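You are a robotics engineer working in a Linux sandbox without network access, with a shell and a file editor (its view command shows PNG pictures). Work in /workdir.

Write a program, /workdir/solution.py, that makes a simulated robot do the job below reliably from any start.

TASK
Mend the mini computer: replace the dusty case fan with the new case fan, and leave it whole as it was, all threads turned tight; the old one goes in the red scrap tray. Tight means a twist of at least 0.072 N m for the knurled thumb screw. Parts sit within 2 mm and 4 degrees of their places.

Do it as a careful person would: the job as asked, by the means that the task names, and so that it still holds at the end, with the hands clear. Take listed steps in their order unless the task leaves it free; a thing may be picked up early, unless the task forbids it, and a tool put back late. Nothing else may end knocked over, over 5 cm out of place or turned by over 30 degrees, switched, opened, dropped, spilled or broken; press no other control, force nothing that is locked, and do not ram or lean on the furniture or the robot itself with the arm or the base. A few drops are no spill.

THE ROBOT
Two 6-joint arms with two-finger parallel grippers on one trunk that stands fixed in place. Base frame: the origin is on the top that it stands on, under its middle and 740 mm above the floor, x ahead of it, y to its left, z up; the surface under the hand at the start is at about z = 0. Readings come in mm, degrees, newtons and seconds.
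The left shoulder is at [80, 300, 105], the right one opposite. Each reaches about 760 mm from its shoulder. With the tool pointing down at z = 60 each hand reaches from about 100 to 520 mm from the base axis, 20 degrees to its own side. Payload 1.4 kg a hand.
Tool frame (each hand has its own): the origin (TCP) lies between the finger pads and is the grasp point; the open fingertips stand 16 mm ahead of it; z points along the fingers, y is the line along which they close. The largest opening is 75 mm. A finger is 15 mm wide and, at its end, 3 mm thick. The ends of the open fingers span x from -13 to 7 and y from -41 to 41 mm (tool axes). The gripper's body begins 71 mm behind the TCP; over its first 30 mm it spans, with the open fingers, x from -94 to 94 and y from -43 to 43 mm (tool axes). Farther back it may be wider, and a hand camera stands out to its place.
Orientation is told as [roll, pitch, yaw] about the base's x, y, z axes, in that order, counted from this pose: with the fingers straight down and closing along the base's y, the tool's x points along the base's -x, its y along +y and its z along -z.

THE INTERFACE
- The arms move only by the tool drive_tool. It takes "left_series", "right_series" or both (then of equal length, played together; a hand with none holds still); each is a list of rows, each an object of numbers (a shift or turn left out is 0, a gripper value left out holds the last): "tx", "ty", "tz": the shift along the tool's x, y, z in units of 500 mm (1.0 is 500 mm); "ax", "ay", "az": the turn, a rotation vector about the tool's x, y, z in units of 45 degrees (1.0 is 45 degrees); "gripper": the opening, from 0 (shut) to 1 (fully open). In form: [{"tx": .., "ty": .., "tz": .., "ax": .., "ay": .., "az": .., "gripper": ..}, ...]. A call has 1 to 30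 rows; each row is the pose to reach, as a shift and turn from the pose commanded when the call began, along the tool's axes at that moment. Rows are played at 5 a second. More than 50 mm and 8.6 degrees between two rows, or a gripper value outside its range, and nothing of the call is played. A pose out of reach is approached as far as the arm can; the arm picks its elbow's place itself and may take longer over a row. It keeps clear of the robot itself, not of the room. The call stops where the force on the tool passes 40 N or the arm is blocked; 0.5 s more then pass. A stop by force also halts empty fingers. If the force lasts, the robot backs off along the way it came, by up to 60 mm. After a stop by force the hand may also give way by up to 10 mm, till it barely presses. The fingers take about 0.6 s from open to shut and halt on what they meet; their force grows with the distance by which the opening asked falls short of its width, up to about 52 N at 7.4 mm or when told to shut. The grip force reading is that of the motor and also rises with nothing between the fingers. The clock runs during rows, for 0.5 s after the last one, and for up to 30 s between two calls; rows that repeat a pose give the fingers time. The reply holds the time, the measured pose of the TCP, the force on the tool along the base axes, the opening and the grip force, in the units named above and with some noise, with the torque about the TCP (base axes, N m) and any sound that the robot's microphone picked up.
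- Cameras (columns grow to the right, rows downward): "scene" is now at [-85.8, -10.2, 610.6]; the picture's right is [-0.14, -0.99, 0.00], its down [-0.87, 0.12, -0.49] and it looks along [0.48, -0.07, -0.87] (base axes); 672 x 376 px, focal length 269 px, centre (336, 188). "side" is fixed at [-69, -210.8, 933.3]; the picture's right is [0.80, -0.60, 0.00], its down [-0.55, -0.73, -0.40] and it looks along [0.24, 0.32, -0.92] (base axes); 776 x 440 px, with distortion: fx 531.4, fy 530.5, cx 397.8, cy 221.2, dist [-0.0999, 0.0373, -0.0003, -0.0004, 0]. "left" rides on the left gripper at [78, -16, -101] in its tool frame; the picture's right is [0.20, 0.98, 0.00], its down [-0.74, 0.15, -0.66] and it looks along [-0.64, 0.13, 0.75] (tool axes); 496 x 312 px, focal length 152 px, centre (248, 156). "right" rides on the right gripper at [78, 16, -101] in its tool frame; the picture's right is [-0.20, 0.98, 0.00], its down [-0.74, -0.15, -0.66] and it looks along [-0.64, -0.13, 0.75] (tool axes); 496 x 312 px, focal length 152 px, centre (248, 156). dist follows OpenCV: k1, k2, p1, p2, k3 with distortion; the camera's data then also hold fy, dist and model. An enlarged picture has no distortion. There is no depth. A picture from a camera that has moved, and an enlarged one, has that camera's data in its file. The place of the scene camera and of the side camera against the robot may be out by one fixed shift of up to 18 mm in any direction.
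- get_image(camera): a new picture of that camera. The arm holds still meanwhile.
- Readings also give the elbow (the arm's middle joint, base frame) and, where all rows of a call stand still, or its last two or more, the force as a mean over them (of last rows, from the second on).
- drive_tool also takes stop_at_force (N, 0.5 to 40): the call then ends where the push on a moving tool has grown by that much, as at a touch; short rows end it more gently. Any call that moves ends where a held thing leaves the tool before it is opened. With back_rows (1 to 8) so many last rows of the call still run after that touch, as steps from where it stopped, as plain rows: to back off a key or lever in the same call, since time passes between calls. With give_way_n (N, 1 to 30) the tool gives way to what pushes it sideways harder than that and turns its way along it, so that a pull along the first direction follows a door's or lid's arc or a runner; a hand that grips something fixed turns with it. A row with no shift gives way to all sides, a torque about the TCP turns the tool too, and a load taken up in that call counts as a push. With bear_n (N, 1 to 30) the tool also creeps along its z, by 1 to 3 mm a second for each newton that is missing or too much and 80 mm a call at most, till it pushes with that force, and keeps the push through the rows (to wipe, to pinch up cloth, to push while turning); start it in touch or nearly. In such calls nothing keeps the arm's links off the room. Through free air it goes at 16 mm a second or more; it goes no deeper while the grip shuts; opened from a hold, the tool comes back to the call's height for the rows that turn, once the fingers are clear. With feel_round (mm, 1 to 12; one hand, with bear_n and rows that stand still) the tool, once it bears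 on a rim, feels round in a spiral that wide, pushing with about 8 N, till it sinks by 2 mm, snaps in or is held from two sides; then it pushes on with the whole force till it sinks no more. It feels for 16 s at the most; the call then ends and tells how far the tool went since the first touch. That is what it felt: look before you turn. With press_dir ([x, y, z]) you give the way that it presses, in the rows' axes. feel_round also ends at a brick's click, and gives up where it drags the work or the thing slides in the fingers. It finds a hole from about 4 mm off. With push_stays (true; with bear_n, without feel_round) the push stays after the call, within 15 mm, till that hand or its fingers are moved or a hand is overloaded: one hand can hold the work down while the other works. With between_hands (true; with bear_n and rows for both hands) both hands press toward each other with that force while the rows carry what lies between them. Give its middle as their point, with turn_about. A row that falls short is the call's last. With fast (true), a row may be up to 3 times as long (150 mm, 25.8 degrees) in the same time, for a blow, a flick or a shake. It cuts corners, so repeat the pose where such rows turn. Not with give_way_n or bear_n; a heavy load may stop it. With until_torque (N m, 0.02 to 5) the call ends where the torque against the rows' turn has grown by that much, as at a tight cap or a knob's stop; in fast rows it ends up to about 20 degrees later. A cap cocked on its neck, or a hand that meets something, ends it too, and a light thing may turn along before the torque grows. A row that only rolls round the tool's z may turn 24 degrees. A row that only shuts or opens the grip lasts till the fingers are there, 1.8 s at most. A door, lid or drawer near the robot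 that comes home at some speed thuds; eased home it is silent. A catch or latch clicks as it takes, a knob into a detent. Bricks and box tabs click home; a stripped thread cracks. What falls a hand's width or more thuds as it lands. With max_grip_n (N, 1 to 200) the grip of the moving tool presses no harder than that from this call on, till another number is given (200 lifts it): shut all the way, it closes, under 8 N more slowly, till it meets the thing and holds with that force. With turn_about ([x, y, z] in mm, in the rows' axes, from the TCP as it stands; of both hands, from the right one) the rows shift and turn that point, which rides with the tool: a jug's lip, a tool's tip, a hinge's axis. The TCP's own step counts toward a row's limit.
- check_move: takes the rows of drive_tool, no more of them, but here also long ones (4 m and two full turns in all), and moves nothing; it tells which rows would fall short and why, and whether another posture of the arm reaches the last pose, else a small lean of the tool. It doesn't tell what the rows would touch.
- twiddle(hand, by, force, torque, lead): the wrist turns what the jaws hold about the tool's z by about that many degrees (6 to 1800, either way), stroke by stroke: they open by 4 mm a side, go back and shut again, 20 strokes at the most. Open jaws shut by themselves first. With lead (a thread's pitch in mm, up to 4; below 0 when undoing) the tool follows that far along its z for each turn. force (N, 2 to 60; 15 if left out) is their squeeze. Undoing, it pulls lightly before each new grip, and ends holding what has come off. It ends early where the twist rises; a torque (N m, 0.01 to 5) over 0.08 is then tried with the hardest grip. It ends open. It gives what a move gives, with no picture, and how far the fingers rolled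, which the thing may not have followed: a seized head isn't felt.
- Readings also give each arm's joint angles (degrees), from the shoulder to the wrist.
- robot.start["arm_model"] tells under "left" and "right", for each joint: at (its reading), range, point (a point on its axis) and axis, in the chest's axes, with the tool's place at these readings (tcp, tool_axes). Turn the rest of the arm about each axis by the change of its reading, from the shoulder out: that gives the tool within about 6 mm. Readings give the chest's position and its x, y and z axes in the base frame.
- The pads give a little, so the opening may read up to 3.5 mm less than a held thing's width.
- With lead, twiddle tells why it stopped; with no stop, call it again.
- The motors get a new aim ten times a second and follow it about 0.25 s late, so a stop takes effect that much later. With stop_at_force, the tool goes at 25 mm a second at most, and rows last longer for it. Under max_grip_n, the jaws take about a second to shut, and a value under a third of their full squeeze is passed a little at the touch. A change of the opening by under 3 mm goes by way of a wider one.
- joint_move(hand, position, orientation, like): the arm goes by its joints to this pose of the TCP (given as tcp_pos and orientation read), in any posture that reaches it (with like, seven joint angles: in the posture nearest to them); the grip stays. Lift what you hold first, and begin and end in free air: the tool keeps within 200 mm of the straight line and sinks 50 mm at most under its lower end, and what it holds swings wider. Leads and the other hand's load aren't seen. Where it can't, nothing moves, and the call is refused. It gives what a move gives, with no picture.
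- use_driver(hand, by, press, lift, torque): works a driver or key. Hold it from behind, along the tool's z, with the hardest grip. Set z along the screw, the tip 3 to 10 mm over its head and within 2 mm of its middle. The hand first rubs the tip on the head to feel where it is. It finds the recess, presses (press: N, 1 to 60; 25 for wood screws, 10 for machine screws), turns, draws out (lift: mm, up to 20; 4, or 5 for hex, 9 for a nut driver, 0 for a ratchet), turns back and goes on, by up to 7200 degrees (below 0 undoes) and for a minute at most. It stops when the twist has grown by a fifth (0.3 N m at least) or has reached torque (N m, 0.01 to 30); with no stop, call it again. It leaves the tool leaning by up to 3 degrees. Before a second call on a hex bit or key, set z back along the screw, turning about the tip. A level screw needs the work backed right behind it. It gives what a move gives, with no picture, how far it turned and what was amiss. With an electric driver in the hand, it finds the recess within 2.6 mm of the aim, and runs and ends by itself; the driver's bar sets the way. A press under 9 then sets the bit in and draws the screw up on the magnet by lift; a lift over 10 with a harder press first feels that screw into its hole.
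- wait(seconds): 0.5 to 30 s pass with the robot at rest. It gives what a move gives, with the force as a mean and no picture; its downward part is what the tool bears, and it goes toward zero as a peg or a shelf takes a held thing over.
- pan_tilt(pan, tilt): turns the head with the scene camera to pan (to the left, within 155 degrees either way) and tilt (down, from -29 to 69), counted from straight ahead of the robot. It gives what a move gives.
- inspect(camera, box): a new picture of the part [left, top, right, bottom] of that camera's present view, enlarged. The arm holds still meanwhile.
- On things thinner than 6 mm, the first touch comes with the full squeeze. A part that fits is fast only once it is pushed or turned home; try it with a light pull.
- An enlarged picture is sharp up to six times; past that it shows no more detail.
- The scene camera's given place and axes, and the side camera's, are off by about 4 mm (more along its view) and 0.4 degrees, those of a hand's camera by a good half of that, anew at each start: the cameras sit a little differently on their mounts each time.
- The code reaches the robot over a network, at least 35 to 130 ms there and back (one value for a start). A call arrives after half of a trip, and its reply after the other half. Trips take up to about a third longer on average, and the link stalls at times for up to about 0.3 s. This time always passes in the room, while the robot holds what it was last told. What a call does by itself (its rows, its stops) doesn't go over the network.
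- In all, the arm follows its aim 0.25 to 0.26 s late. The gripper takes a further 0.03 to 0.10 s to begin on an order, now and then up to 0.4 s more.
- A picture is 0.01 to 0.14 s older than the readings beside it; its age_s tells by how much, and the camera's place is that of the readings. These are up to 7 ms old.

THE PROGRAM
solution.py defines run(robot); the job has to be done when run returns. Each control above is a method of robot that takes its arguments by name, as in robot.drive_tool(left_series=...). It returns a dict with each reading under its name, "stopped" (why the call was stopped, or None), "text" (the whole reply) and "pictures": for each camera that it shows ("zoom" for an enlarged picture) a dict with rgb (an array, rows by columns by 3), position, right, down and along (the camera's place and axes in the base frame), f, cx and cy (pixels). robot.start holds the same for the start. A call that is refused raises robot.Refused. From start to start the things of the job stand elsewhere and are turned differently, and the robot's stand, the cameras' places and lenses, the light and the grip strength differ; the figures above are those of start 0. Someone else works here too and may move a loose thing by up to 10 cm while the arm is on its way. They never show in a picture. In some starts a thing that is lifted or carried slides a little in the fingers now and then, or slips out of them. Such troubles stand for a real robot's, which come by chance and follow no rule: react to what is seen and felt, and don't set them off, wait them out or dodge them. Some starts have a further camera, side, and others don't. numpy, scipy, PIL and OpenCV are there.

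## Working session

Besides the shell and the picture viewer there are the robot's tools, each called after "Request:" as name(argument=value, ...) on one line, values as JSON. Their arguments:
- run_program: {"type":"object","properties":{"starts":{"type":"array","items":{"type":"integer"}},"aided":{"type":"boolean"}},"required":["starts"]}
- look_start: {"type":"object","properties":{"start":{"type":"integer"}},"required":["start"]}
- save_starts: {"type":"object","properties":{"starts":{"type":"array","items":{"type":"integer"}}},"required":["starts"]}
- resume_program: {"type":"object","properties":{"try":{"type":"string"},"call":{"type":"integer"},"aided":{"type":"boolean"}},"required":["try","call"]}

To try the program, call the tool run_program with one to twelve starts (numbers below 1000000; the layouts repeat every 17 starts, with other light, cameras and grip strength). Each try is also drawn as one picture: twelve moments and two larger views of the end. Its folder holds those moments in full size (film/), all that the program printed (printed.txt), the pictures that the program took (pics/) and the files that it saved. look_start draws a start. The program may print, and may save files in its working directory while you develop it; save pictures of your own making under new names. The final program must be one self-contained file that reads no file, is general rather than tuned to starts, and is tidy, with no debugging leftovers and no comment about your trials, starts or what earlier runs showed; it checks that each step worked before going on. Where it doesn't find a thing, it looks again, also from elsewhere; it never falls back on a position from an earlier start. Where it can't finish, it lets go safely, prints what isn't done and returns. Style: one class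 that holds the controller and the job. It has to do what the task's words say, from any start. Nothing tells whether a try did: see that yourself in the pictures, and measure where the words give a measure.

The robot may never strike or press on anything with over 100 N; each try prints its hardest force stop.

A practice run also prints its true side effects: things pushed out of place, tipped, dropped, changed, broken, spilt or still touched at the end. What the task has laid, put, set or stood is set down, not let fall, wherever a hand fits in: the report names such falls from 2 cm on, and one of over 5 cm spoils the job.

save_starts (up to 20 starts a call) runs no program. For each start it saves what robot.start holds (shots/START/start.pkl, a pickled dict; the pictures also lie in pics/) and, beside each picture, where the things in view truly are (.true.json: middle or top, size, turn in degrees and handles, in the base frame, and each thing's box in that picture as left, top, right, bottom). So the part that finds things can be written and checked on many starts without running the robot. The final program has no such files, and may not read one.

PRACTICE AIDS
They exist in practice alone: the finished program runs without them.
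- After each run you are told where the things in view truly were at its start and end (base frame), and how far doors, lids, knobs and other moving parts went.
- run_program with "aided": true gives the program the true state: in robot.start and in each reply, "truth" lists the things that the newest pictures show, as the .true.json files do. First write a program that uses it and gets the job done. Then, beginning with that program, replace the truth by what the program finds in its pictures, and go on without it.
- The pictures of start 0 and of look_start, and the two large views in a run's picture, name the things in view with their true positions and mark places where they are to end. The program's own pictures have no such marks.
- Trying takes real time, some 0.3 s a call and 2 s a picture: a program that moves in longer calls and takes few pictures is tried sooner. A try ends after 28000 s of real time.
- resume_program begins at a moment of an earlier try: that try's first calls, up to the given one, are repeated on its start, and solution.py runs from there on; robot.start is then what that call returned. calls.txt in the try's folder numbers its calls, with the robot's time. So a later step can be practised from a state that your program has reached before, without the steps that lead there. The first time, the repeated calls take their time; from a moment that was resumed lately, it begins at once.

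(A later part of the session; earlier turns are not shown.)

View /workdir/pics/sc0.png

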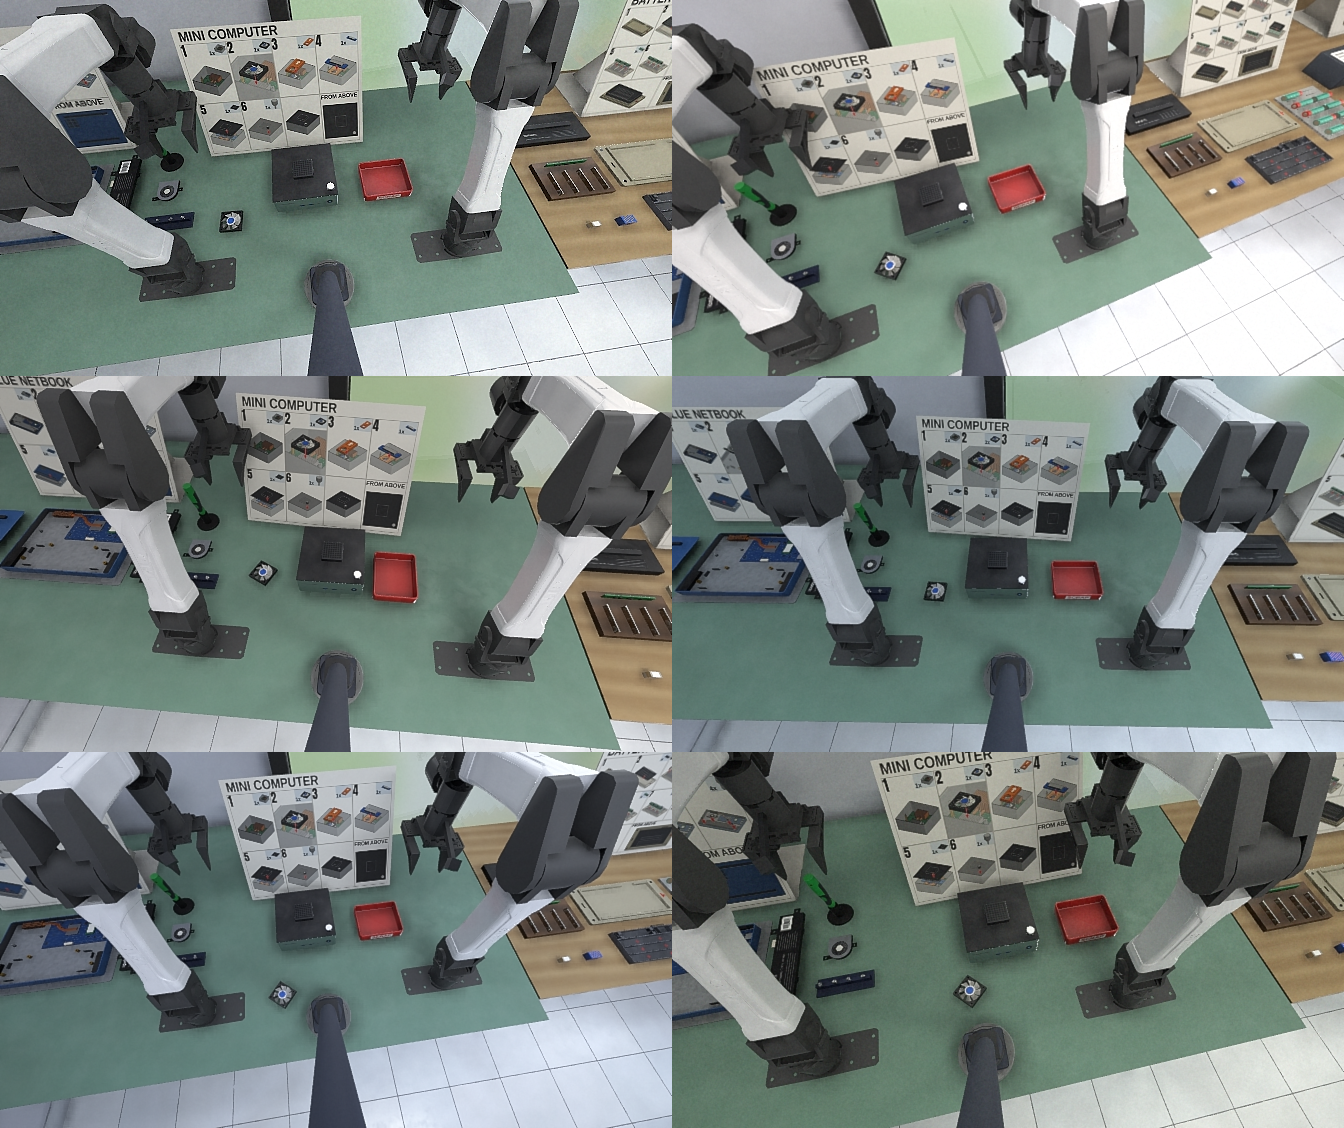

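View /workdir/pics/sc1.png

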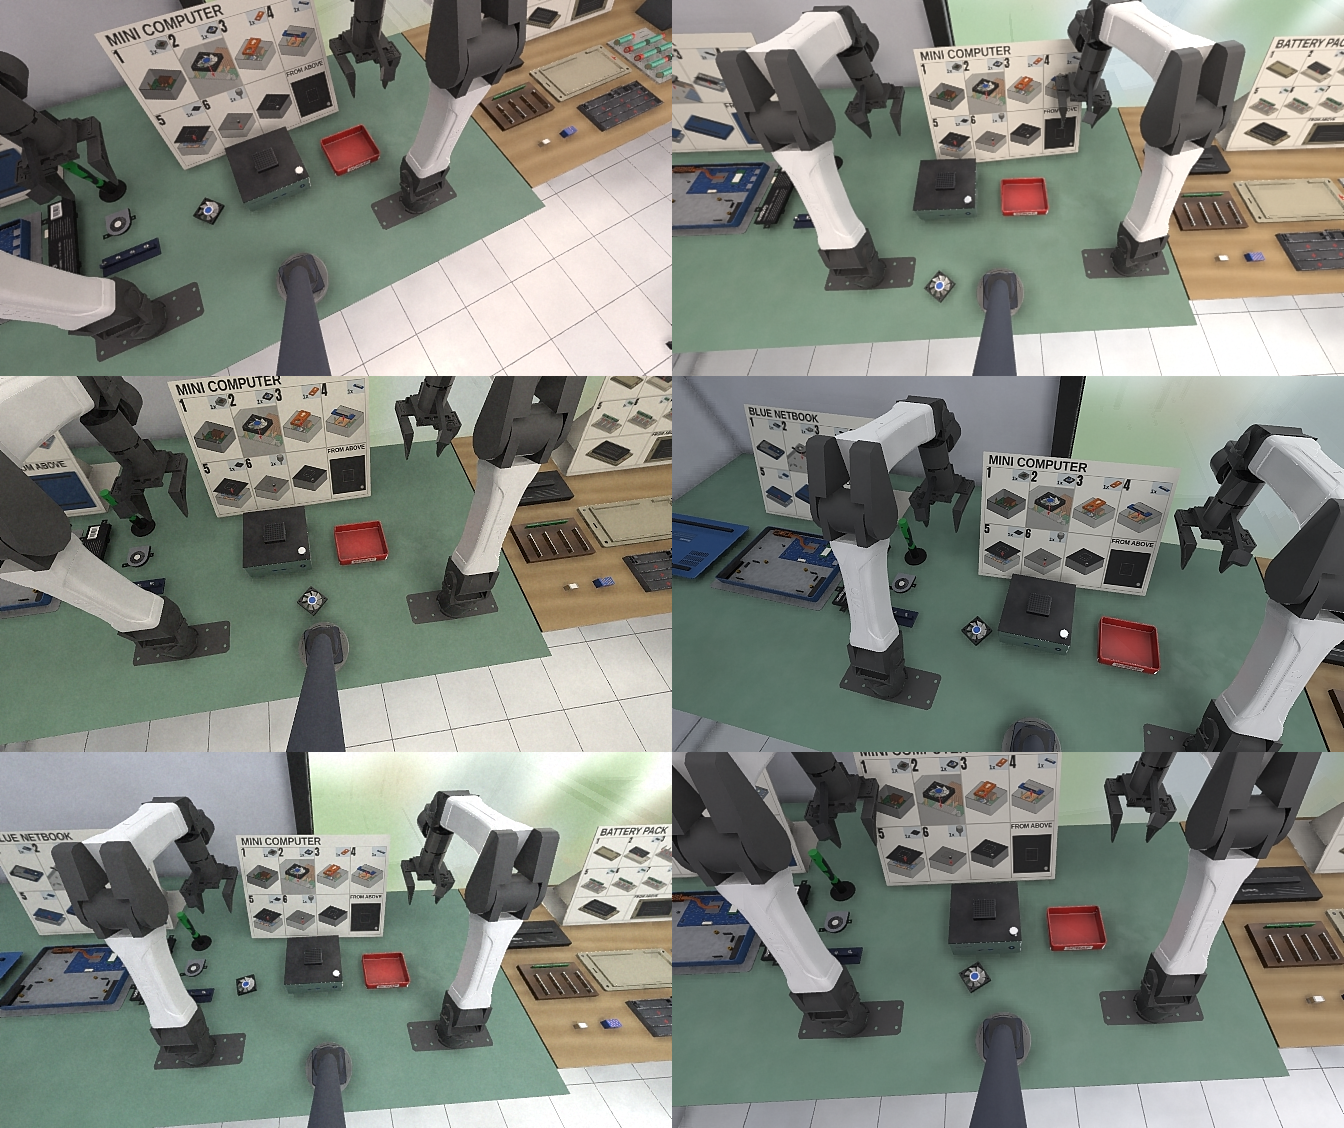

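View /workdir/pics/sc2.png

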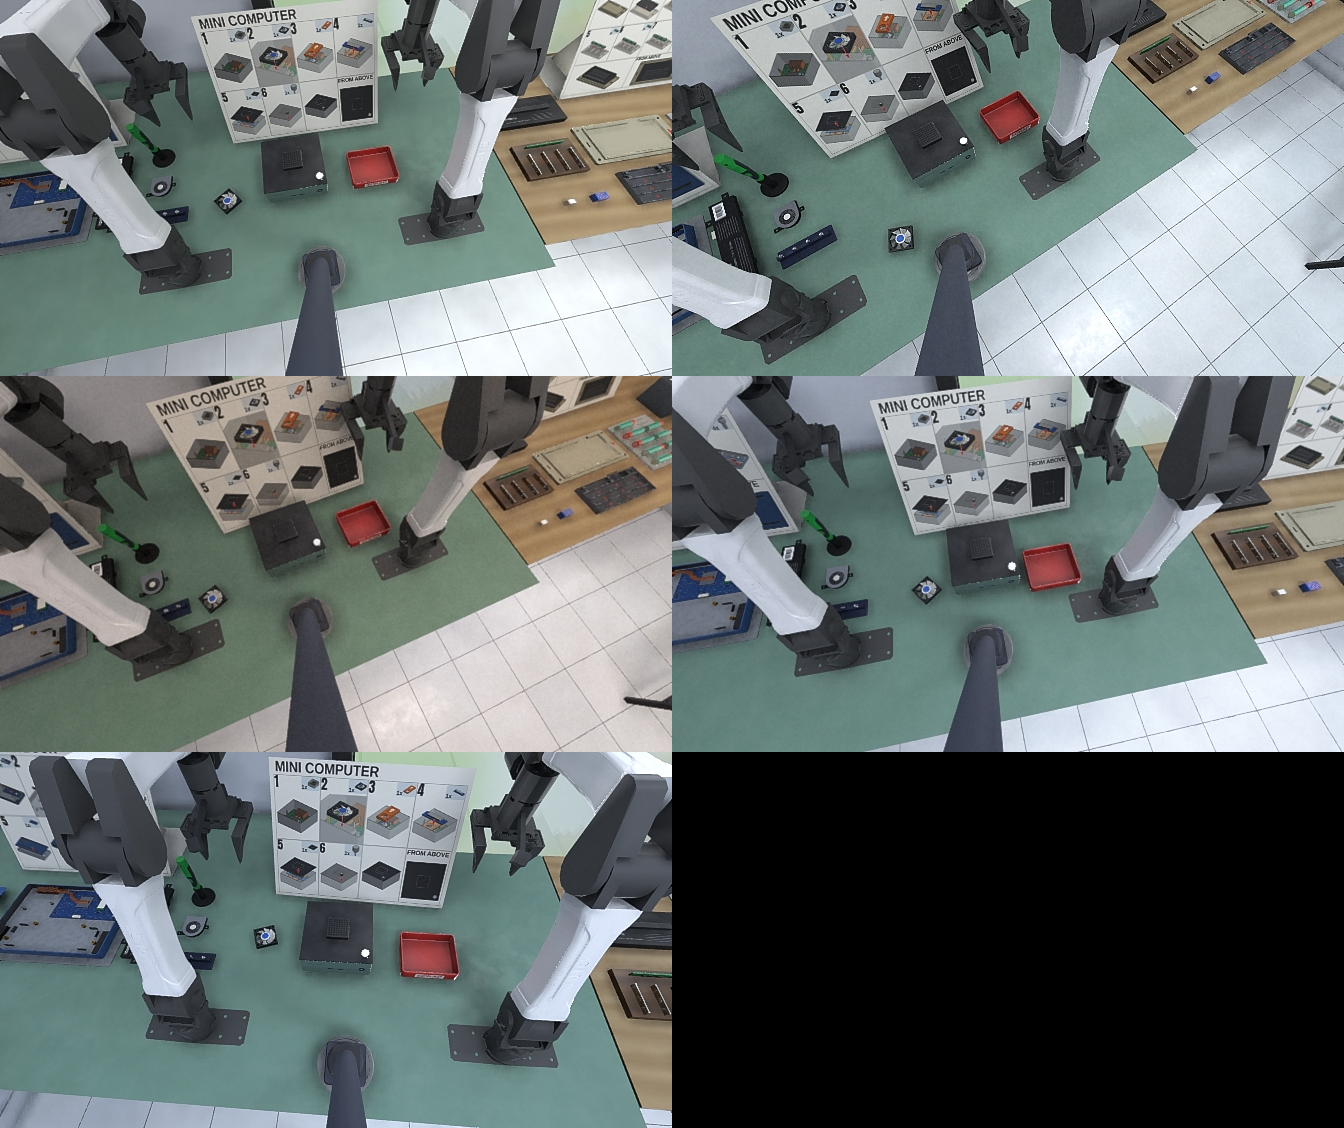

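```bash
cd /workdir; cat > solution.py <<'E'
import numpy as np, cv2
def run(robot):
    def z(cam,box,name):
        r=robot.inspect(camera=cam,box=box)
        p=r['pictures']['zoom']
        print(name,{k:(v if k!='rgb' else v.shape) for k,v in p.items()})
        cv2.imwrite(name+'.png',p['rgb'][...,::-1])
        return r
    r=z('scene',[270,0,480,160],'z_leaf')
    print(r['text']); print(r.keys())
    z('scene',[272,20,372,90],'z_leaf1')
    z('scene',[365,25,475,95],'z_leaf2')
    z('scene',[272,85,372,150],'z_leaf3')
    z('scene',[355,85,460,160],'z_leaf4')
    z('scene',[285,145,390,230],'z_pc')
    z('scene',[240,165,290,205],'z_fan')
    z('side',[380,130,580,320],'z_side')
    z('left',[120,100,380,260],'z_left')
    print(r.get('truth'))
E
```

```text
(no output)
```

Request:
run_program(starts=[16], aided=true)

```text
start 16: the program ran to its end; ended at 1 s after 9 calls; force stops 0; side effects: none; picture: runs/002_start16/film.png
truly, at the start (base frame, mm): new case fan middle [271.0, 202.0, 5.0], turned -161.0 degrees; mini computer lid middle [265.0, 30.0, 63.0], turned -90.0 degrees; knurled thumb screw middle [206.0, -29.0, 63.0], turned -90.0 degrees; scrap top [240.0, -170.0, 4.0], turned -90.0 degrees; green cross screwdriver middle [381.0, 385.0, 70.0], turned -90.0 degrees; screwdriver foot middle [380.0, 385.0, 20.0], turned -90.0 degrees; netbook blower middle [288.0, 380.0, 4.0], turned -90.0 degrees; red scrap tray middle [240.0, -170.0, 15.0], turned -90.0 degrees; screw rail middle [200.0, 365.0, 9.0], turned -90.0 degrees; flat netbook battery middle [290.0, 492.0, 17.0], turned 0.0 degrees; leaflet middle [486.0, -15.0, 133.0], turned -93.0 degrees; mini computer middle [265.0, 30.0, 29.0], turned -90.0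 degrees; black pack lid middle [345.0, -660.0, 14.0], turned -90.0 degrees; nickel contact plate middle [167.0, -590.0, 15.0], turned -90.0 degrees; green guard board middle [222.0, -650.0, 15.0], turned -90.0 degrees; nickel contact plate middle [167.0, -630.0, 15.0], turned -90.0 degrees
truly, at the end (base frame, mm): new case fan middle [271.0, 202.0, 5.0], turned -161.0 degrees; mini computer lid middle [265.0, 30.0, 63.0], turned -90.0 degrees; knurled thumb screw middle [206.0, -29.0, 63.0], turned -90.0 degrees; scrap top [240.0, -170.0, 4.0], turned -90.0 degrees; green cross screwdriver middle [381.0, 385.0, 70.0], turned -90.0 degrees; screwdriver foot middle [380.0, 385.0, 20.0], turned -90.0 degrees; netbook blower middle [288.0, 380.0, 4.0], turned -90.0 degrees; red scrap tray middle [240.0, -170.0, 15.0], turned -90.0 degrees; screw rail middle [200.0, 365.0, 9.0], turned -90.0 degrees; flat netbook battery middle [290.0, 492.0, 17.0], turned 0.0 degrees; leaflet middle [486.0, -15.0, 133.0], turned -93.0 degrees; mini computer middle [265.0, 30.0, 29.0], turned -90.0 degrees; black pack lid middle [345.0, -660.0, 14.0], turned -90.0 degrees; nickel contact plate middle [167.0, -590.0, 15.0], turned -90.0 degrees; green guard board middle [222.0, -650.0, 15.0], turned -90.0 degrees; nickel contact plate middle [167.0, -630.0, 15.0], turned -90.0 degrees
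: (443, 776, 3)}
z_left {'position': array([320.4, 280.5, 234.1]), 'right': array([-0.2118,  0.9772, -0.0096]), 'down': array([0.7319, 0.1651, 0.6611]), 'along': array([ 0.6477,  0.133 , -0.7502]), 'f': 289.6, 'cx': 244.2, 'cy': 110.2, 'age_s': 0.132, 'rgb': (312, 496, 3)}
[{'name': 'new case fan', 'centre': [271.0, 202.0, 5.0], 'size': [50.0, 50.0, 10.0], 'yaw': -161.0, 'tilt': 0, 'foot_top_z': [0.0, 10.0]}, {'name': 'mini computer lid', 'centre': [265.0, 30.0, 63.0], 'size': [150.0, 150.0, 21.0], 'yaw': -90.0, 'tilt': 0, 'foot_top_z': [52.0, 73.0]}, {'name': 'knurled thumb screw', 'centre': [206.0, -29.0, 63.0], 'size': [17.0, 17.0, 26.0], 'yaw': -90.0, 'tilt': 0, 'foot_top_z': [50.0, 76.0]}, {'name': 'scrap', 'top': [240.0, -170.0, 4.0], 'size': [114.0, 94.0], 'yaw': -90.0}, {'name': 'green cross screwdriver', 'centre': [381.0, 385.0, 70.0], 'size': [21.0, 21.0, 128.0], 'yaw': -90.0, 'tilt': 1, 'foot_top_z': [6.0, 134.0]}, {'name': 'screwdriver foot', 'centre': [380.0, 385.0, 20.0], 'size': [60.0, 60.0, 39.0], 'yaw': -90.0, 'tilt': 0, 'foot_top_z': [0.0, 39.0]}, {'name': 'netbook blower', 'centre': [288.0, 380.0, 4.0], 'size': [72.0, 56.0, 8.0], 'yaw': -90.0, 'tilt': 0, 'foot_top_z': [0.0, 8.0]}, {'name': 'red scrap tray', 'centre': [240.0, -170.0, 15.0], 'size': [120.0, 100.0, 30.0], 'yaw': -90.0, 'tilt': 0, 'foot_top_z': [0.0, 30.0]}, {'name': 'screw rail', 'centre': [200.0, 365.0, 9.0], 'size': [116.0, 40.0, 18.0], 'yaw': -90.0, 'tilt': 0, 'foot_top_z': [0.0, 18.0]}, {'name': 'flat netbook battery', 'centre': [290.0, 492.0, 17.0], 'size': [228.0, 66.0, 10.0], 'yaw': 0.0, 'tilt': 0, 'foot_top_z': [12.0, 22.0]}, {'name': 'leaflet', 'centre': [486.0, -15.0, 133.0], 'size': [420.0, 193.0, 265.0], 'yaw': -93.0, 'tilt': 0, 'foot_top_z': [0.0, 265.0]}, {'name': 'mini computer',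 'centre': [265.0, 30.0, 29.0], 'size': [150.0, 150.0, 58.0], 'yaw': -90.0, 'tilt': 0, 'foot_top_z': [0.0, 58.0]}, {'name': 'black pack lid', 'centre': [345.0, -660.0, 14.0], 'size': [221.0, 96.0, 28.0], 'yaw': -90.0, 'tilt': 0, 'foot_top_z': [0.0, 28.0]}, {'name': 'nickel contact plate', 'centre': [167.0, -590.0, 15.0], 'size': [3.0, 62.0, 18.0], 'yaw': -90.0, 'tilt': 0, 'foot_top_z': [6.0, 24.0]}, {'name': 'green guard board', 'centre': [222.0, -650.0, 15.0], 'size': [110.0, 3.0, 18.0], 'yaw': -90.0, 'tilt': 0, 'foot_top_z': [6.0, 24.0]}, {'name': 'nickel contact plate', 'centre': [167.0, -630.0, 15.0], 'size': [3.0, 62.0, 18.0], 'yaw': -90.0, 'tilt': 0, 'foot_top_z': [6.0, 24.0]}]
```

```bash
cd /workdir; ls -R runs/002_start16; cut -c1-400 runs/002_start16/printed.txt; cat runs/002_start16/calls.txt; cat > mont.py <<'E'
import sys,cv2,numpy as np
# usage: mont.py out cols files...
out=sys.argv[1]; cols=int(sys.argv[2]); fs=sys.argv[3:]
ims=[cv2.imread(f) for f in fs]
h=max(i.shape[0] for i in ims); w=max(i.shape[1] for i in ims)
rows=(len(ims)+cols-1)//cols
g=np.zeros((rows*h,cols*w,3),np.uint8)
for k,(i,f) in enumerate(zip(ims,fs)):
    i=i.copy(); cv2.putText(i,f.split('/')[-1][:-4],(3,14),0,0.45,(0,255,255),1)
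    g[k//cols*h:k//cols*h+i.shape[0],k%cols*w:k%cols*w+i.shape[1]]=i
cv2.imwrite(out,g)
E
cd runs/002_start16; python3 ../../mont.py ../../pics/m.png 2 z_leaf1.png z_leaf2.png z_leaf3.png z_leaf4.png z_pc.png z_fan.png z_side.png z_left.png
```

```text
runs/002_start16:
calls.txt
film
film.png
pics
printed.txt
solution.py
z_fan.png
z_leaf.png
z_leaf1.png
z_leaf2.png
z_leaf3.png
z_leaf4.png
z_left.png
z_pc.png
z_side.png

runs/002_start16/film:
00_0s.png
01_0s.png
02_0s.png
03_0s.png
04_0s.png
05_0s.png
06_1s.png
07_1s.png
08_1s.png
09_1s.png
10_1s.png
11_1s.png

runs/002_start16/pics:
000_left.json
000_left.png
000_right.json
000_right.png
000_scene.json
000_scene.png
000_side.json
000_side.png
001_zoom.json
001_zoom.png
002_zoom.json
002_zoom.png
003_zoom.json
003_zoom.png
004_zoom.json
004_zoom.png
005_zoom.json
005_zoom.png
006_zoom.json
006_zoom.png
007_zoom.json
007_zoom.png
008_zoom.json
008_zoom.png
009_zoom.json
009_zoom.png
z_leaf {'position': array([-83.5,   5. , 612.3]), 'right': array([ 0.0656, -0.9978,  0.    ]), 'down': array([-0.8614, -0.0567, -0.5047]), 'along': array([ 0.5036,  0.0331, -0.8633]), 'f': 691.0, 'cx': 244.3, 'cy': 441.8, 'age_s': 0.141, 'rgb': (376, 672, 3)}
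2.35 times; it has an f, cx and cy of its own
dict_keys(['stopped', 'text', '2.35 times; it has an f, cx and cy of its own', 'truth', 'pictures'])
z_leaf1 {'position': array([-83.5,   5. , 612.3]), 'right': array([ 0.0656, -0.9978,  0.    ]), 'down': array([-0.8614, -0.0567, -0.5047]), 'along': array([ 0.5036,  0.0331, -0.8633]), 'f': 1579.5, 'cx': 411.2, 'cy': 902.4, 'age_s': 0.141, 'rgb': (376, 672, 3)}
z_leaf2 {'position': array([-83.5,   5. , 612.3]), 'right': array([ 0.0656, -0.9978,  0.    ]), 'down': array([-0.8614, -0.0567, -0.5047]), 'along': array([ 0.5036,  0.0331, -0.8633]), 'f': 1579.5, 'cx': -115.2, 'cy': 875.5, 'age_s': 0.121, 'rgb': (376, 672, 3)}
z_leaf3 {'position': array([-83.5,   5. , 612.3]), 'right': array([ 0.0656, -0.9978,  0.    ]), 'down': array([-0.8614, -0.0567, -0.5047]), 'along': array([ 0.5036,  0.0331, -0.8633]), 'f': 1701.0, 'cx': 417.0, 'cy': 595.8, 'age_s': 0.124, 'rgb': (376, 672, 3)}
z_leaf4 {'position': array([-83.5,   5. , 612.3]), 'right': array([ 0.0656, -0.9978,  0.    ]), 'down': array([-0.8614, -0.0567, -0.5047]), 'along': array([ 0.5036,  0.0331, -0.8633]), 'f': 1474.2, 'cx': -22.5, 'cy': 516.4, 'age_s': 0.114, 'rgb': (376, 672, 3)}
z_pc {'position': array([-83.5,   5. , 612.3]), 'right': array([ 0.0656, -0.9978,  0.    ]), 'down': array([-0.8614, -0.0567, -0.5047]), 'along': array([ 0.5036,  0.0331, -0.8633]), 'f': 1300.8, 'cx': 329.4, 'cy': 190.2, 'age_s': 0.137, 'rgb': (376, 672, 3)}
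z_fan {'position': array([-83.5,   5. , 612.3]), 'right': array([ 0.0656, -0.9978,  0.    ]), 'down': array([-0.8614, -0.0567, -0.5047]), 'along': array([ 0.5036,  0.0331, -0.8633]), 'f': 2764.1, 'cx': 1003.4, 'cy': 216.2, 'age_s': 0.116, 'rgb': (376, 672, 3)}
z_side {'position': array([-8.30e+01, -8.00e-01,  9.29e+02]), 'right': array([ 0.0018, -1.    ,  0.    ]), 'down': array([-0.9381, -0.0017, -0.3464]), 'along': array([ 3.464e-01,  6.000e-04, -9.381e-01]), 'f': 1259.6, 'cx': 196.5, 'cy': 212.2, 'age_s': 0.119, 'rgb': (443, 776, 3)}
z_left {'position': array([320.4, 280.5, 234.1]), 'right': array([-0.2118,  0.9772, -0.0096]), 'down': array([0.7319, 0.1651, 0.6611]), 'along': array([ 0.6477,  0.133 , -0.7502]), 'f': 289.6, 'cx': 244.2, 'cy': 110.2, 'age_s': 0.132, 'rgb': (312, 496, 3)}
[{'name': 'new case fan', 'centre': [271.0, 202.0, 5.0], 'size': [50.0, 50.0, 10.0], 'yaw': -161.0, 'tilt': 0, 'foot_top_z': [0.0, 10.0]}, {'name': 'mini computer lid', 'centre': [265.0, 30.0, 63.0], 'size': [150.0, 150.0, 21.0], 'yaw': -90.0, 'tilt': 0, 'foot_top_z': [52.0, 73.0]}, {'name': 'knurled thumb screw', 'centre': [206.0, -29.0, 63.0], 'size': [17.0, 17.0, 26.0], 'yaw': -90.0, 'tilt': 0,
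1 0.1 s inspect
2 0.2 s inspect
3 0.3 s inspect
4 0.3 s inspect
5 0.4 s inspect
6 0.5 s inspect
7 0.6 s inspect
8 0.7 s inspect
9 0.8 s inspect
```

View /workdir/pics/m.png

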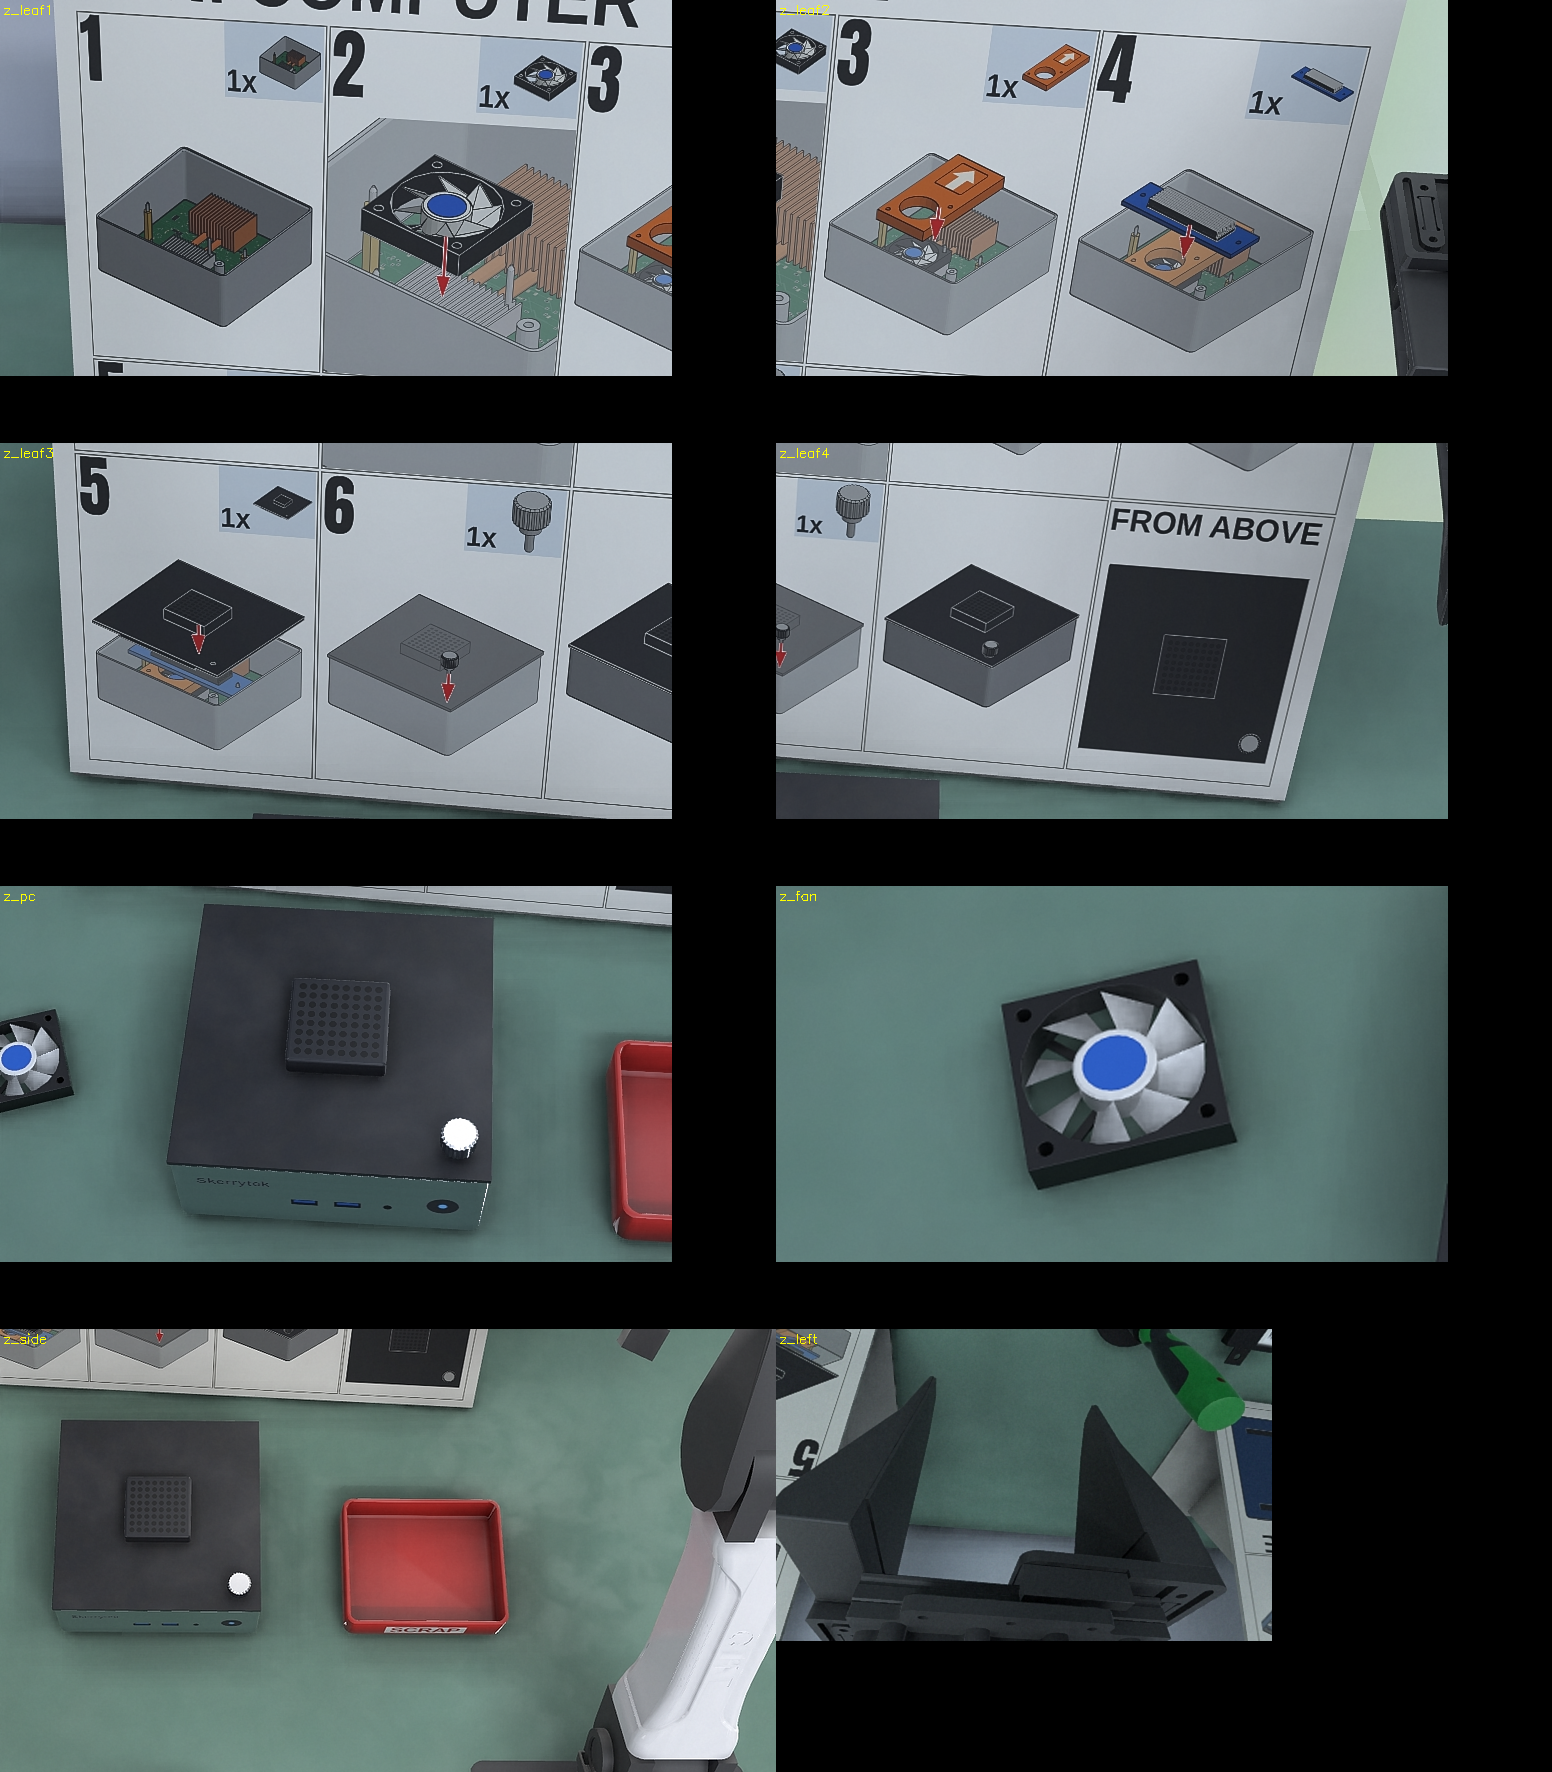

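```bash
cd /workdir; cat > kin.py <<'E'
import numpy as np, pickle
from scipy.spatial.transform import Rotation as Rot
from scipy.optimize import least_squares
DOWN=np.diag([-1.,1,-1])
def ori2R(o): return Rot.from_euler('xyz',o,degrees=True).as_matrix()@DOWN
def R2ori(R): return Rot.from_matrix(R@DOWN).as_euler('xyz',degrees=True)
def fk(m,q,chest=(0,0,105),frames=False):
    T=np.eye(4); out=[]
    for i in range(7):
        a=np.array(m['axis'][i],float)
        if not a.any(): continue
        a/=np.linalg.norm(a); p=np.array(m['point'][i])
        out.append((T[:3,:3]@p+T[:3,3]+chest,T[:3,:3]@a))
        R=Rot.from_rotvec(a*np.radians(q[i]-m['at'][i])).as_matrix()
        S=np.eye(4); S[:3,:3]=R; S[:3,3]=p-R@p
        T=T@S
    P=np.eye(4); P[:3,:3]=np.array(m['tool_axes']).T; P[:3,3]=m['tcp']
    T=T@P; T[:3,3]+=chest
    return (T,out) if frames else T
J=[0,1,3,4,5,6]
def ik(m,p,R,q0=None):
    lo=np.array(m['range'])[J,0]; hi=np.array(m['range'])[J,1]
    def full(x):
        q=np.zeros(7); q[J]=x; return q
    def f(x):
        T=fk(m,full(x)); return np.r_[T[:3,3]-p,200*Rot.from_matrix(T[:3,:3]@R.T).as_rotvec()]
    r=least_squares(f,np.array(m['at'])[J] if q0 is None else q0[J],bounds=(lo,hi))
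    return full(r.x),np.linalg.norm(r.fun)
if __name__=='__main__':
    np.set_printoptions(precision=1,suppress=True)
    d=pickle.load(open('shots/0/start.pkl','rb')); m=d['arm_model']['right']
    for z in (15,40,80,130,180,220):
        for r in (80,120,160,200,300,400,430,450,470,490,510):
            q,e=ik(m,np.array([60+r,-300,z]),DOWN); print(z,r,q,round(e,1))
E
python3 kin.py
```

```text
15 80 [ -0.  -31.1   0.  152.4  58.8  90.   -0. ] 0.0
15 120 [ -0.  -19.5   0.  146.3  53.2  90.   -0. ] 0.0
15 160 [ -0.   -9.3   0.  139.   50.3  90.   -0. ] 0.0
15 200 [ -0.   -0.2   0.  130.8  49.4  90.   -0. ] 0.0
15 300 [ -0.   20.3   0.  106.2  53.5  90.   -0. ] 0.0
15 400 [-0.  41.8  0.  72.5 65.6 90.  -0. ] 0.0
15 430 [-0.  50.1  0.  58.  71.9 90.  -0. ] 0.0
15 450 [-0.  57.2  0.  44.9 77.9 90.  -0. ] 0.0
15 470 [-0.  68.3  0.  23.4 88.  90.  -0. ] 1.3
15 490 [-0.  71.1  0.  18.  88.  90.  -0. ] 13.2
15 510 [-0.  73.3  0.  13.7 87.4 90.  -0. ] 25.7
40 80 [ -0.  -33.    0.  147.3  65.7  90.   -0. ] 0.0
40 120 [ -0.  -21.9   0.  141.7  60.2  90.   -0. ] 0.0
40 160 [ -0.  -11.8   0.  134.8  57.   90.   -0. ] 0.0
40 200 [ -0.   -2.6   0.  126.9  55.7  90.   -0. ] 0.0
40 300 [ -0.   18.4   0.  102.7  58.9  90.   -0. ] 0.0
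40 400 [-0.  40.9  0.  68.3 70.7 90.  -0. ] 0.0
40 430 [-0.  49.9  0.  52.7 77.4 90.  -0. ] 0.0
40 450 [-0.  58.2  0.  37.3 84.5 90.  -0. ] 0.0
40 470 [-0.  64.   0.  26.3 88.  90.  -0. ] 7.6
40 490 [-0.  66.8  0.  20.9 88.  90.  -0. ] 18.9
40 510 [-0.  69.6  0.  15.7 88.  90.  -0. ] 30.9
80 80 [ -0.  -34.1   0.  138.6  75.5  90.   -0. ] 0.0
80 120 [ -0.  -23.9   0.  133.6  70.3  90.   -0. ] 0.0
80 160 [ -0.  -14.2   0.  127.2  67.   90.   -0. ] 0.0
80 200 [ -0.   -5.1   0.  119.8  65.3  90.   -0. ] 0.0
80 300 [-0.  16.4  0.  96.  67.6 90.  -0. ] 0.0
80 400 [-0.  40.7  0.  59.6 79.7 90.  -0. ] 0.0
80 430 [-0.  51.6  0.  40.3 88.  90.  -0. ] 0.0
80 450 [-0.  54.7  0.  35.1 88.  90.  -0. ] 9.5
80 470 [-0.  57.7  0.  29.9 88.  90.  -0. ] 19.5
80 490 [-0.  60.6  0.  24.6 88.  90.  -0. ] 30.0
80 510 [-0.  63.5  0.  19.4 88.  90.   0. ] 41.2
130 80 [ -0.  -33.1   0.  126.8  86.3  90.   -0. ] 0.0
130 120 [ -0.  -23.9   0.  122.2  81.7  90.   -0. ] 0.0
130 160 [ -0.  -14.9   0.  116.4  78.5  90.   -0. ] 0.0
130 200 [ -0.   -6.1   0.  109.2  76.9  90.   -0. ] 0.0
130 300 [-0.  15.8  0.  85.3 78.8 90.  -0. ] 0.0
130 400 [-0.  39.5  0.  50.6 88.  90.  -0. ] 8.0
130 430 [-0.  44.3  0.  43.1 88.  90.  -0. ] 19.7
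130 450 [-0.  47.5  0.  38.  88.  90.  -0. ] 28.2
130 470 [-0.  50.6  0.  32.9 88.  90.  -0. ] 37.2
130 490 [-0.  53.7  0.  27.7 88.  90.  -0. ] 46.8
130 510 [-0.  56.7  0.  22.6 88.  90.   0. ] 57.0
180 80 [ -0.  -31.9   0.  120.   88.   90.   -0. ] 32.9
180 120 [ -0.  -23.5   0.  113.   88.   90.   -0. ] 16.4
180 160 [ -0.  -14.3   0.  105.2  88.   90.   -0. ] 5.7
180 200 [-0.  -5.   0.  96.9 88.  90.  -0. ] 0.6
180 300 [-0.  15.6  0.  74.9 88.  90.  -0. ] 6.8
180 400 [-0.  33.2  0.  51.5 88.  90.  -0. ] 31.6
180 430 [-0.  38.1  0.  44.2 88.  90.  -0. ] 41.8
180 450 [-0.  41.4  0.  39.2 88.  90.  -0. ] 49.3
180 470 [-0.  44.6  0.  34.2 88.  90.   0. ] 57.4
180 490 [-0.  47.7  0.  29.3 88.  90.   0. ] 66.1
180 510 [-0.  50.8  0.  24.3 88.  90.   0. ] 75.4
220 80 [ -0.  -32.1   0.  115.2  88.   90.   -0. ] 63.2
220 120 [ -0.  -24.7   0.  109.   88.   90.   -0. ] 47.0
220 160 [ -0.  -16.6   0.  102.   88.   90.   -0. ] 35.8
220 200 [-0.  -8.3  0.  94.4 88.  90.  -0. ] 29.4
220 300 [-0.  11.3  0.  73.7 88.  90.  -0. ] 31.1
220 400 [-0.  28.9  0.  51.1 88.  90.  -0. ] 51.6
220 430 [-0.  33.9  0.  44.  88.  90.  -0. ] 60.8
220 450 [-0.  37.2  0.  39.2 88.  90.   0. ] 67.6
220 470 [-0.  40.4  0.  34.4 88.  90.   0. ] 75.1
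220 490 [-0.  43.6  0.  29.5 88.  90.   0. ] 83.1
220 510 [-0.  46.7  0.  24.7 88.  90.   0. ] 91.8
```

```bash
cd /workdir; mkdir -p dev; cat > dev/base.py <<'E'
import numpy as np, cv2, pickle, time
from scipy.spatial.transform import Rotation as Rot
np.set_printoptions(precision=2,suppress=True,linewidth=200)
DOWN=np.diag([-1.,1,-1])
def ori2R(o): return Rot.from_euler('xyz',o,degrees=True).as_matrix()@DOWN
def R2ori(R): return Rot.from_matrix(R@DOWN).as_euler('xyz',degrees=True)
class Dev:
    def __init__(s,robot):
        s.r=robot; s.st=dict(robot.start); s.rec=[('start',{},robot.start)]; s.f=open('log.txt','w')
    def log(s,*a): print(*a,file=s.f,flush=True)
    def call(s,name,tag=None,**k):
        r=getattr(s.r,name)(**k); s.rec.append((name,dict(k,tag=tag),r)); s.st.update(r)
        return r
    def save(s): pickle.dump(s.rec,open('rec.pkl','wb'))
    def pose(s,h): return np.array(s.st[h+'_tcp_pos'],float),ori2R(s.st[h+'_orientation'])
    def show(s,h,tag=''):
        t=s.st; s.log(len(s.rec)-1,tag,'t',t['clock'],t[h+'_tcp_pos'],t[h+'_orientation'],'F',t[h+'_force'],'T',t[h+'_wrist_torque'],'o',t[h+'_opening'],t[h+'_grip_force'],'q',t[h+'_joint angles'],t['stopped'] or '')
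    def rel(s,h,d=(0,0,0),w=(0,0,0),grip=None,v=25,hold=0,av=6,**k):
        p,R=s.pose(h); d=R.T@np.array(d,float); w=R.T@np.array(w,float)
        n=int(max(1,np.ceil(np.linalg.norm(d)/v),np.ceil(np.linalg.norm(w)/av))); n=min(n,30-hold)
        rows=[]
        for i in list(range(1,n+1))+[n]*hold:
            a=d*i/n/500; b=w*i/n/45
            row=dict(tx=a[0],ty=a[1],tz=a[2],ax=b[0],ay=b[1],az=b[2])
            if grip is not None: row['gripper']=grip/75
            rows.append({x:float(y) for x,y in row.items()})
        return s.call('drive_tool',**{h+'_series':rows},**k)
    def go(s,h,p,o,n=1,**k):
        for i in range(n):
            p0,R0=s.pose(h)
            r=s.rel(h,np.array(p)-p0,Rot.from_matrix(ori2R(o)@R0.T).as_rotvec(degrees=True),**k); s.show(h,'go')
        return r
    def pic(s,cam,name):
        r=s.call('get_image',tag=name,camera=cam); p=r['pictures'][cam]; cv2.imwrite(name+'.png',p['rgb'][...,::-1]); return p
    def zoom(s,cam,box,name):
        r=s.call('inspect',tag=name,camera=cam,box=[float(b) for b in box]); p=r['pictures']['zoom']; cv2.imwrite(name+'.png',p['rgb'][...,::-1]); return p
    def zoomat(s,cam,c,P,k,name):
        d=np.array(P)-c['position']; z=d@c['along']; u=c['cx']+c['f']*(d@c['right'])/z; v=c['cy']+c['f']*(d@c['down'])/z
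        H,W=c['rgb'].shape[:2]; w=W/k/2; h=H/k/2
        u=np.clip(u,w,W-w); v=np.clip(v,h,H-h)
        return s.zoom(cam,[u-w,v-h,u+w,v+h],name)
    def truth(s,*keys):
        for t in s.st.get('truth',[]):
            if any(k in t['name'] for k in keys): s.log('   truth',t)
def run(robot):
    d=Dev(robot)
    try: main(d)
    finally: d.save()
E
cat > dev/e1.py <<'E'
def main(d):
    h='right'; sc=d.st['pictures']['scene']; sd=d.st['pictures']['side']
    d.show(h)
    t=time.time()
    r=d.rel(h,hold=2); d.log(r['text'],list(r.keys()),list(r['pictures']),time.time()-t); d.show(h)
    d.go(h,[260,-200,135],[0,0,30])
    d.go(h,[206,-29,125],[0,0,45],n=4)
    d.pic(h,'h1'); d.zoomat('scene',sc,[206,-29,110],3,'s1')
    for ax in range(3):
        for sg in (1,-1):
            for i in range(8):
                v=np.zeros(3); v[ax]=sg
                d.rel(h,v); d.show(h,f'step{ax}{sg}')
    d.rel(h,grip=30,hold=3); d.show(h)
    d.pic(h,'h2'); d.zoom(h,[186,100,310,178],'h2z');d.zoomat('scene',sc,[206,-29,110],5,'s2'); d.zoomat('side',sd,[206,-29,110],5,'d2')
    d.rel(h,grip=0,hold=3); d.show(h)
    d.pic(h,'h3'); d.zoom(h,[186,100,310,178],'h3z')
E
cat dev/base.py dev/e1.py > solution.py
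```

```text
(no output)
```

Request:
run_program(starts=[16], aided=true)

```text
start 16: the program ran to its end; ended at 48 s after 64 calls; force stops 0; side effects: none; picture: runs/003_start16/film.png
truly, at the start (base frame, mm): new case fan middle [271.0, 202.0, 5.0], turned -161.0 degrees; mini computer lid middle [265.0, 30.0, 63.0], turned -90.0 degrees; knurled thumb screw middle [206.0, -29.0, 63.0], turned -90.0 degrees; scrap top [240.0, -170.0, 4.0], turned -90.0 degrees; green cross screwdriver middle [381.0, 385.0, 70.0], turned -90.0 degrees; screwdriver foot middle [380.0, 385.0, 20.0], turned -90.0 degrees; netbook blower middle [288.0, 380.0, 4.0], turned -90.0 degrees; red scrap tray middle [240.0, -170.0, 15.0], turned -90.0 degrees; screw rail middle [200.0, 365.0, 9.0], turned -90.0 degrees; flat netbook battery middle [290.0, 492.0, 17.0], turned 0.0 degrees; leaflet middle [486.0, -15.0, 133.0], turned -93.0 degrees; mini computer middle [265.0, 30.0, 29.0], turned -90.0 degrees; black pack lid middle [345.0, -660.0, 14.0], turned -90.0 degrees; nickel contact plate middle [167.0, -590.0, 15.0], turned -90.0 degrees; green guard board middle [222.0, -650.0, 15.0], turned -90.0 degrees; nickel contact plate middle [167.0, -630.0, 15.0], turned -90.0 degrees
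truly, at the end (base frame, mm): new case fan middle [271.0, 202.0, 5.0], turned -161.0 degrees; mini computer lid middle [265.0, 30.0, 63.0], turned -90.0 degrees; knurled thumb screw middle [206.0, -29.0, 63.0], turned -90.0 degrees; scrap top [240.0, -170.0, 4.0], turned -90.0 degrees; green cross screwdriver middle [381.0, 385.0, 70.0], turned -90.0 degrees; mini computer middle [265.0, 30.0, 29.0], turned -90.0 degrees; screwdriver foot middle [380.0, 385.0, 20.0], turned -90.0 degrees; red scrap tray middle [240.0, -170.0, 15.0], turned -90.0 degrees; netbook blower middle [288.0, 380.0, 4.0], turned -90.0 degrees; screw rail middle [200.0, 365.0, 9.0], turned -90.0 degrees; flat netbook battery middle [290.0, 492.0, 17.0], turned 0.0 degrees; battery rest middle [290.0, 485.0, 6.0], turned 0.0 degrees; leaflet middle [486.0, -15.0, 133.0], turned -93.0 degrees; leaflet middle [539.0, 700.0, 133.0], turned -90.0 degrees; blue netbook middle [285.0, 700.0, 13.0], turned -90.0 degrees
```

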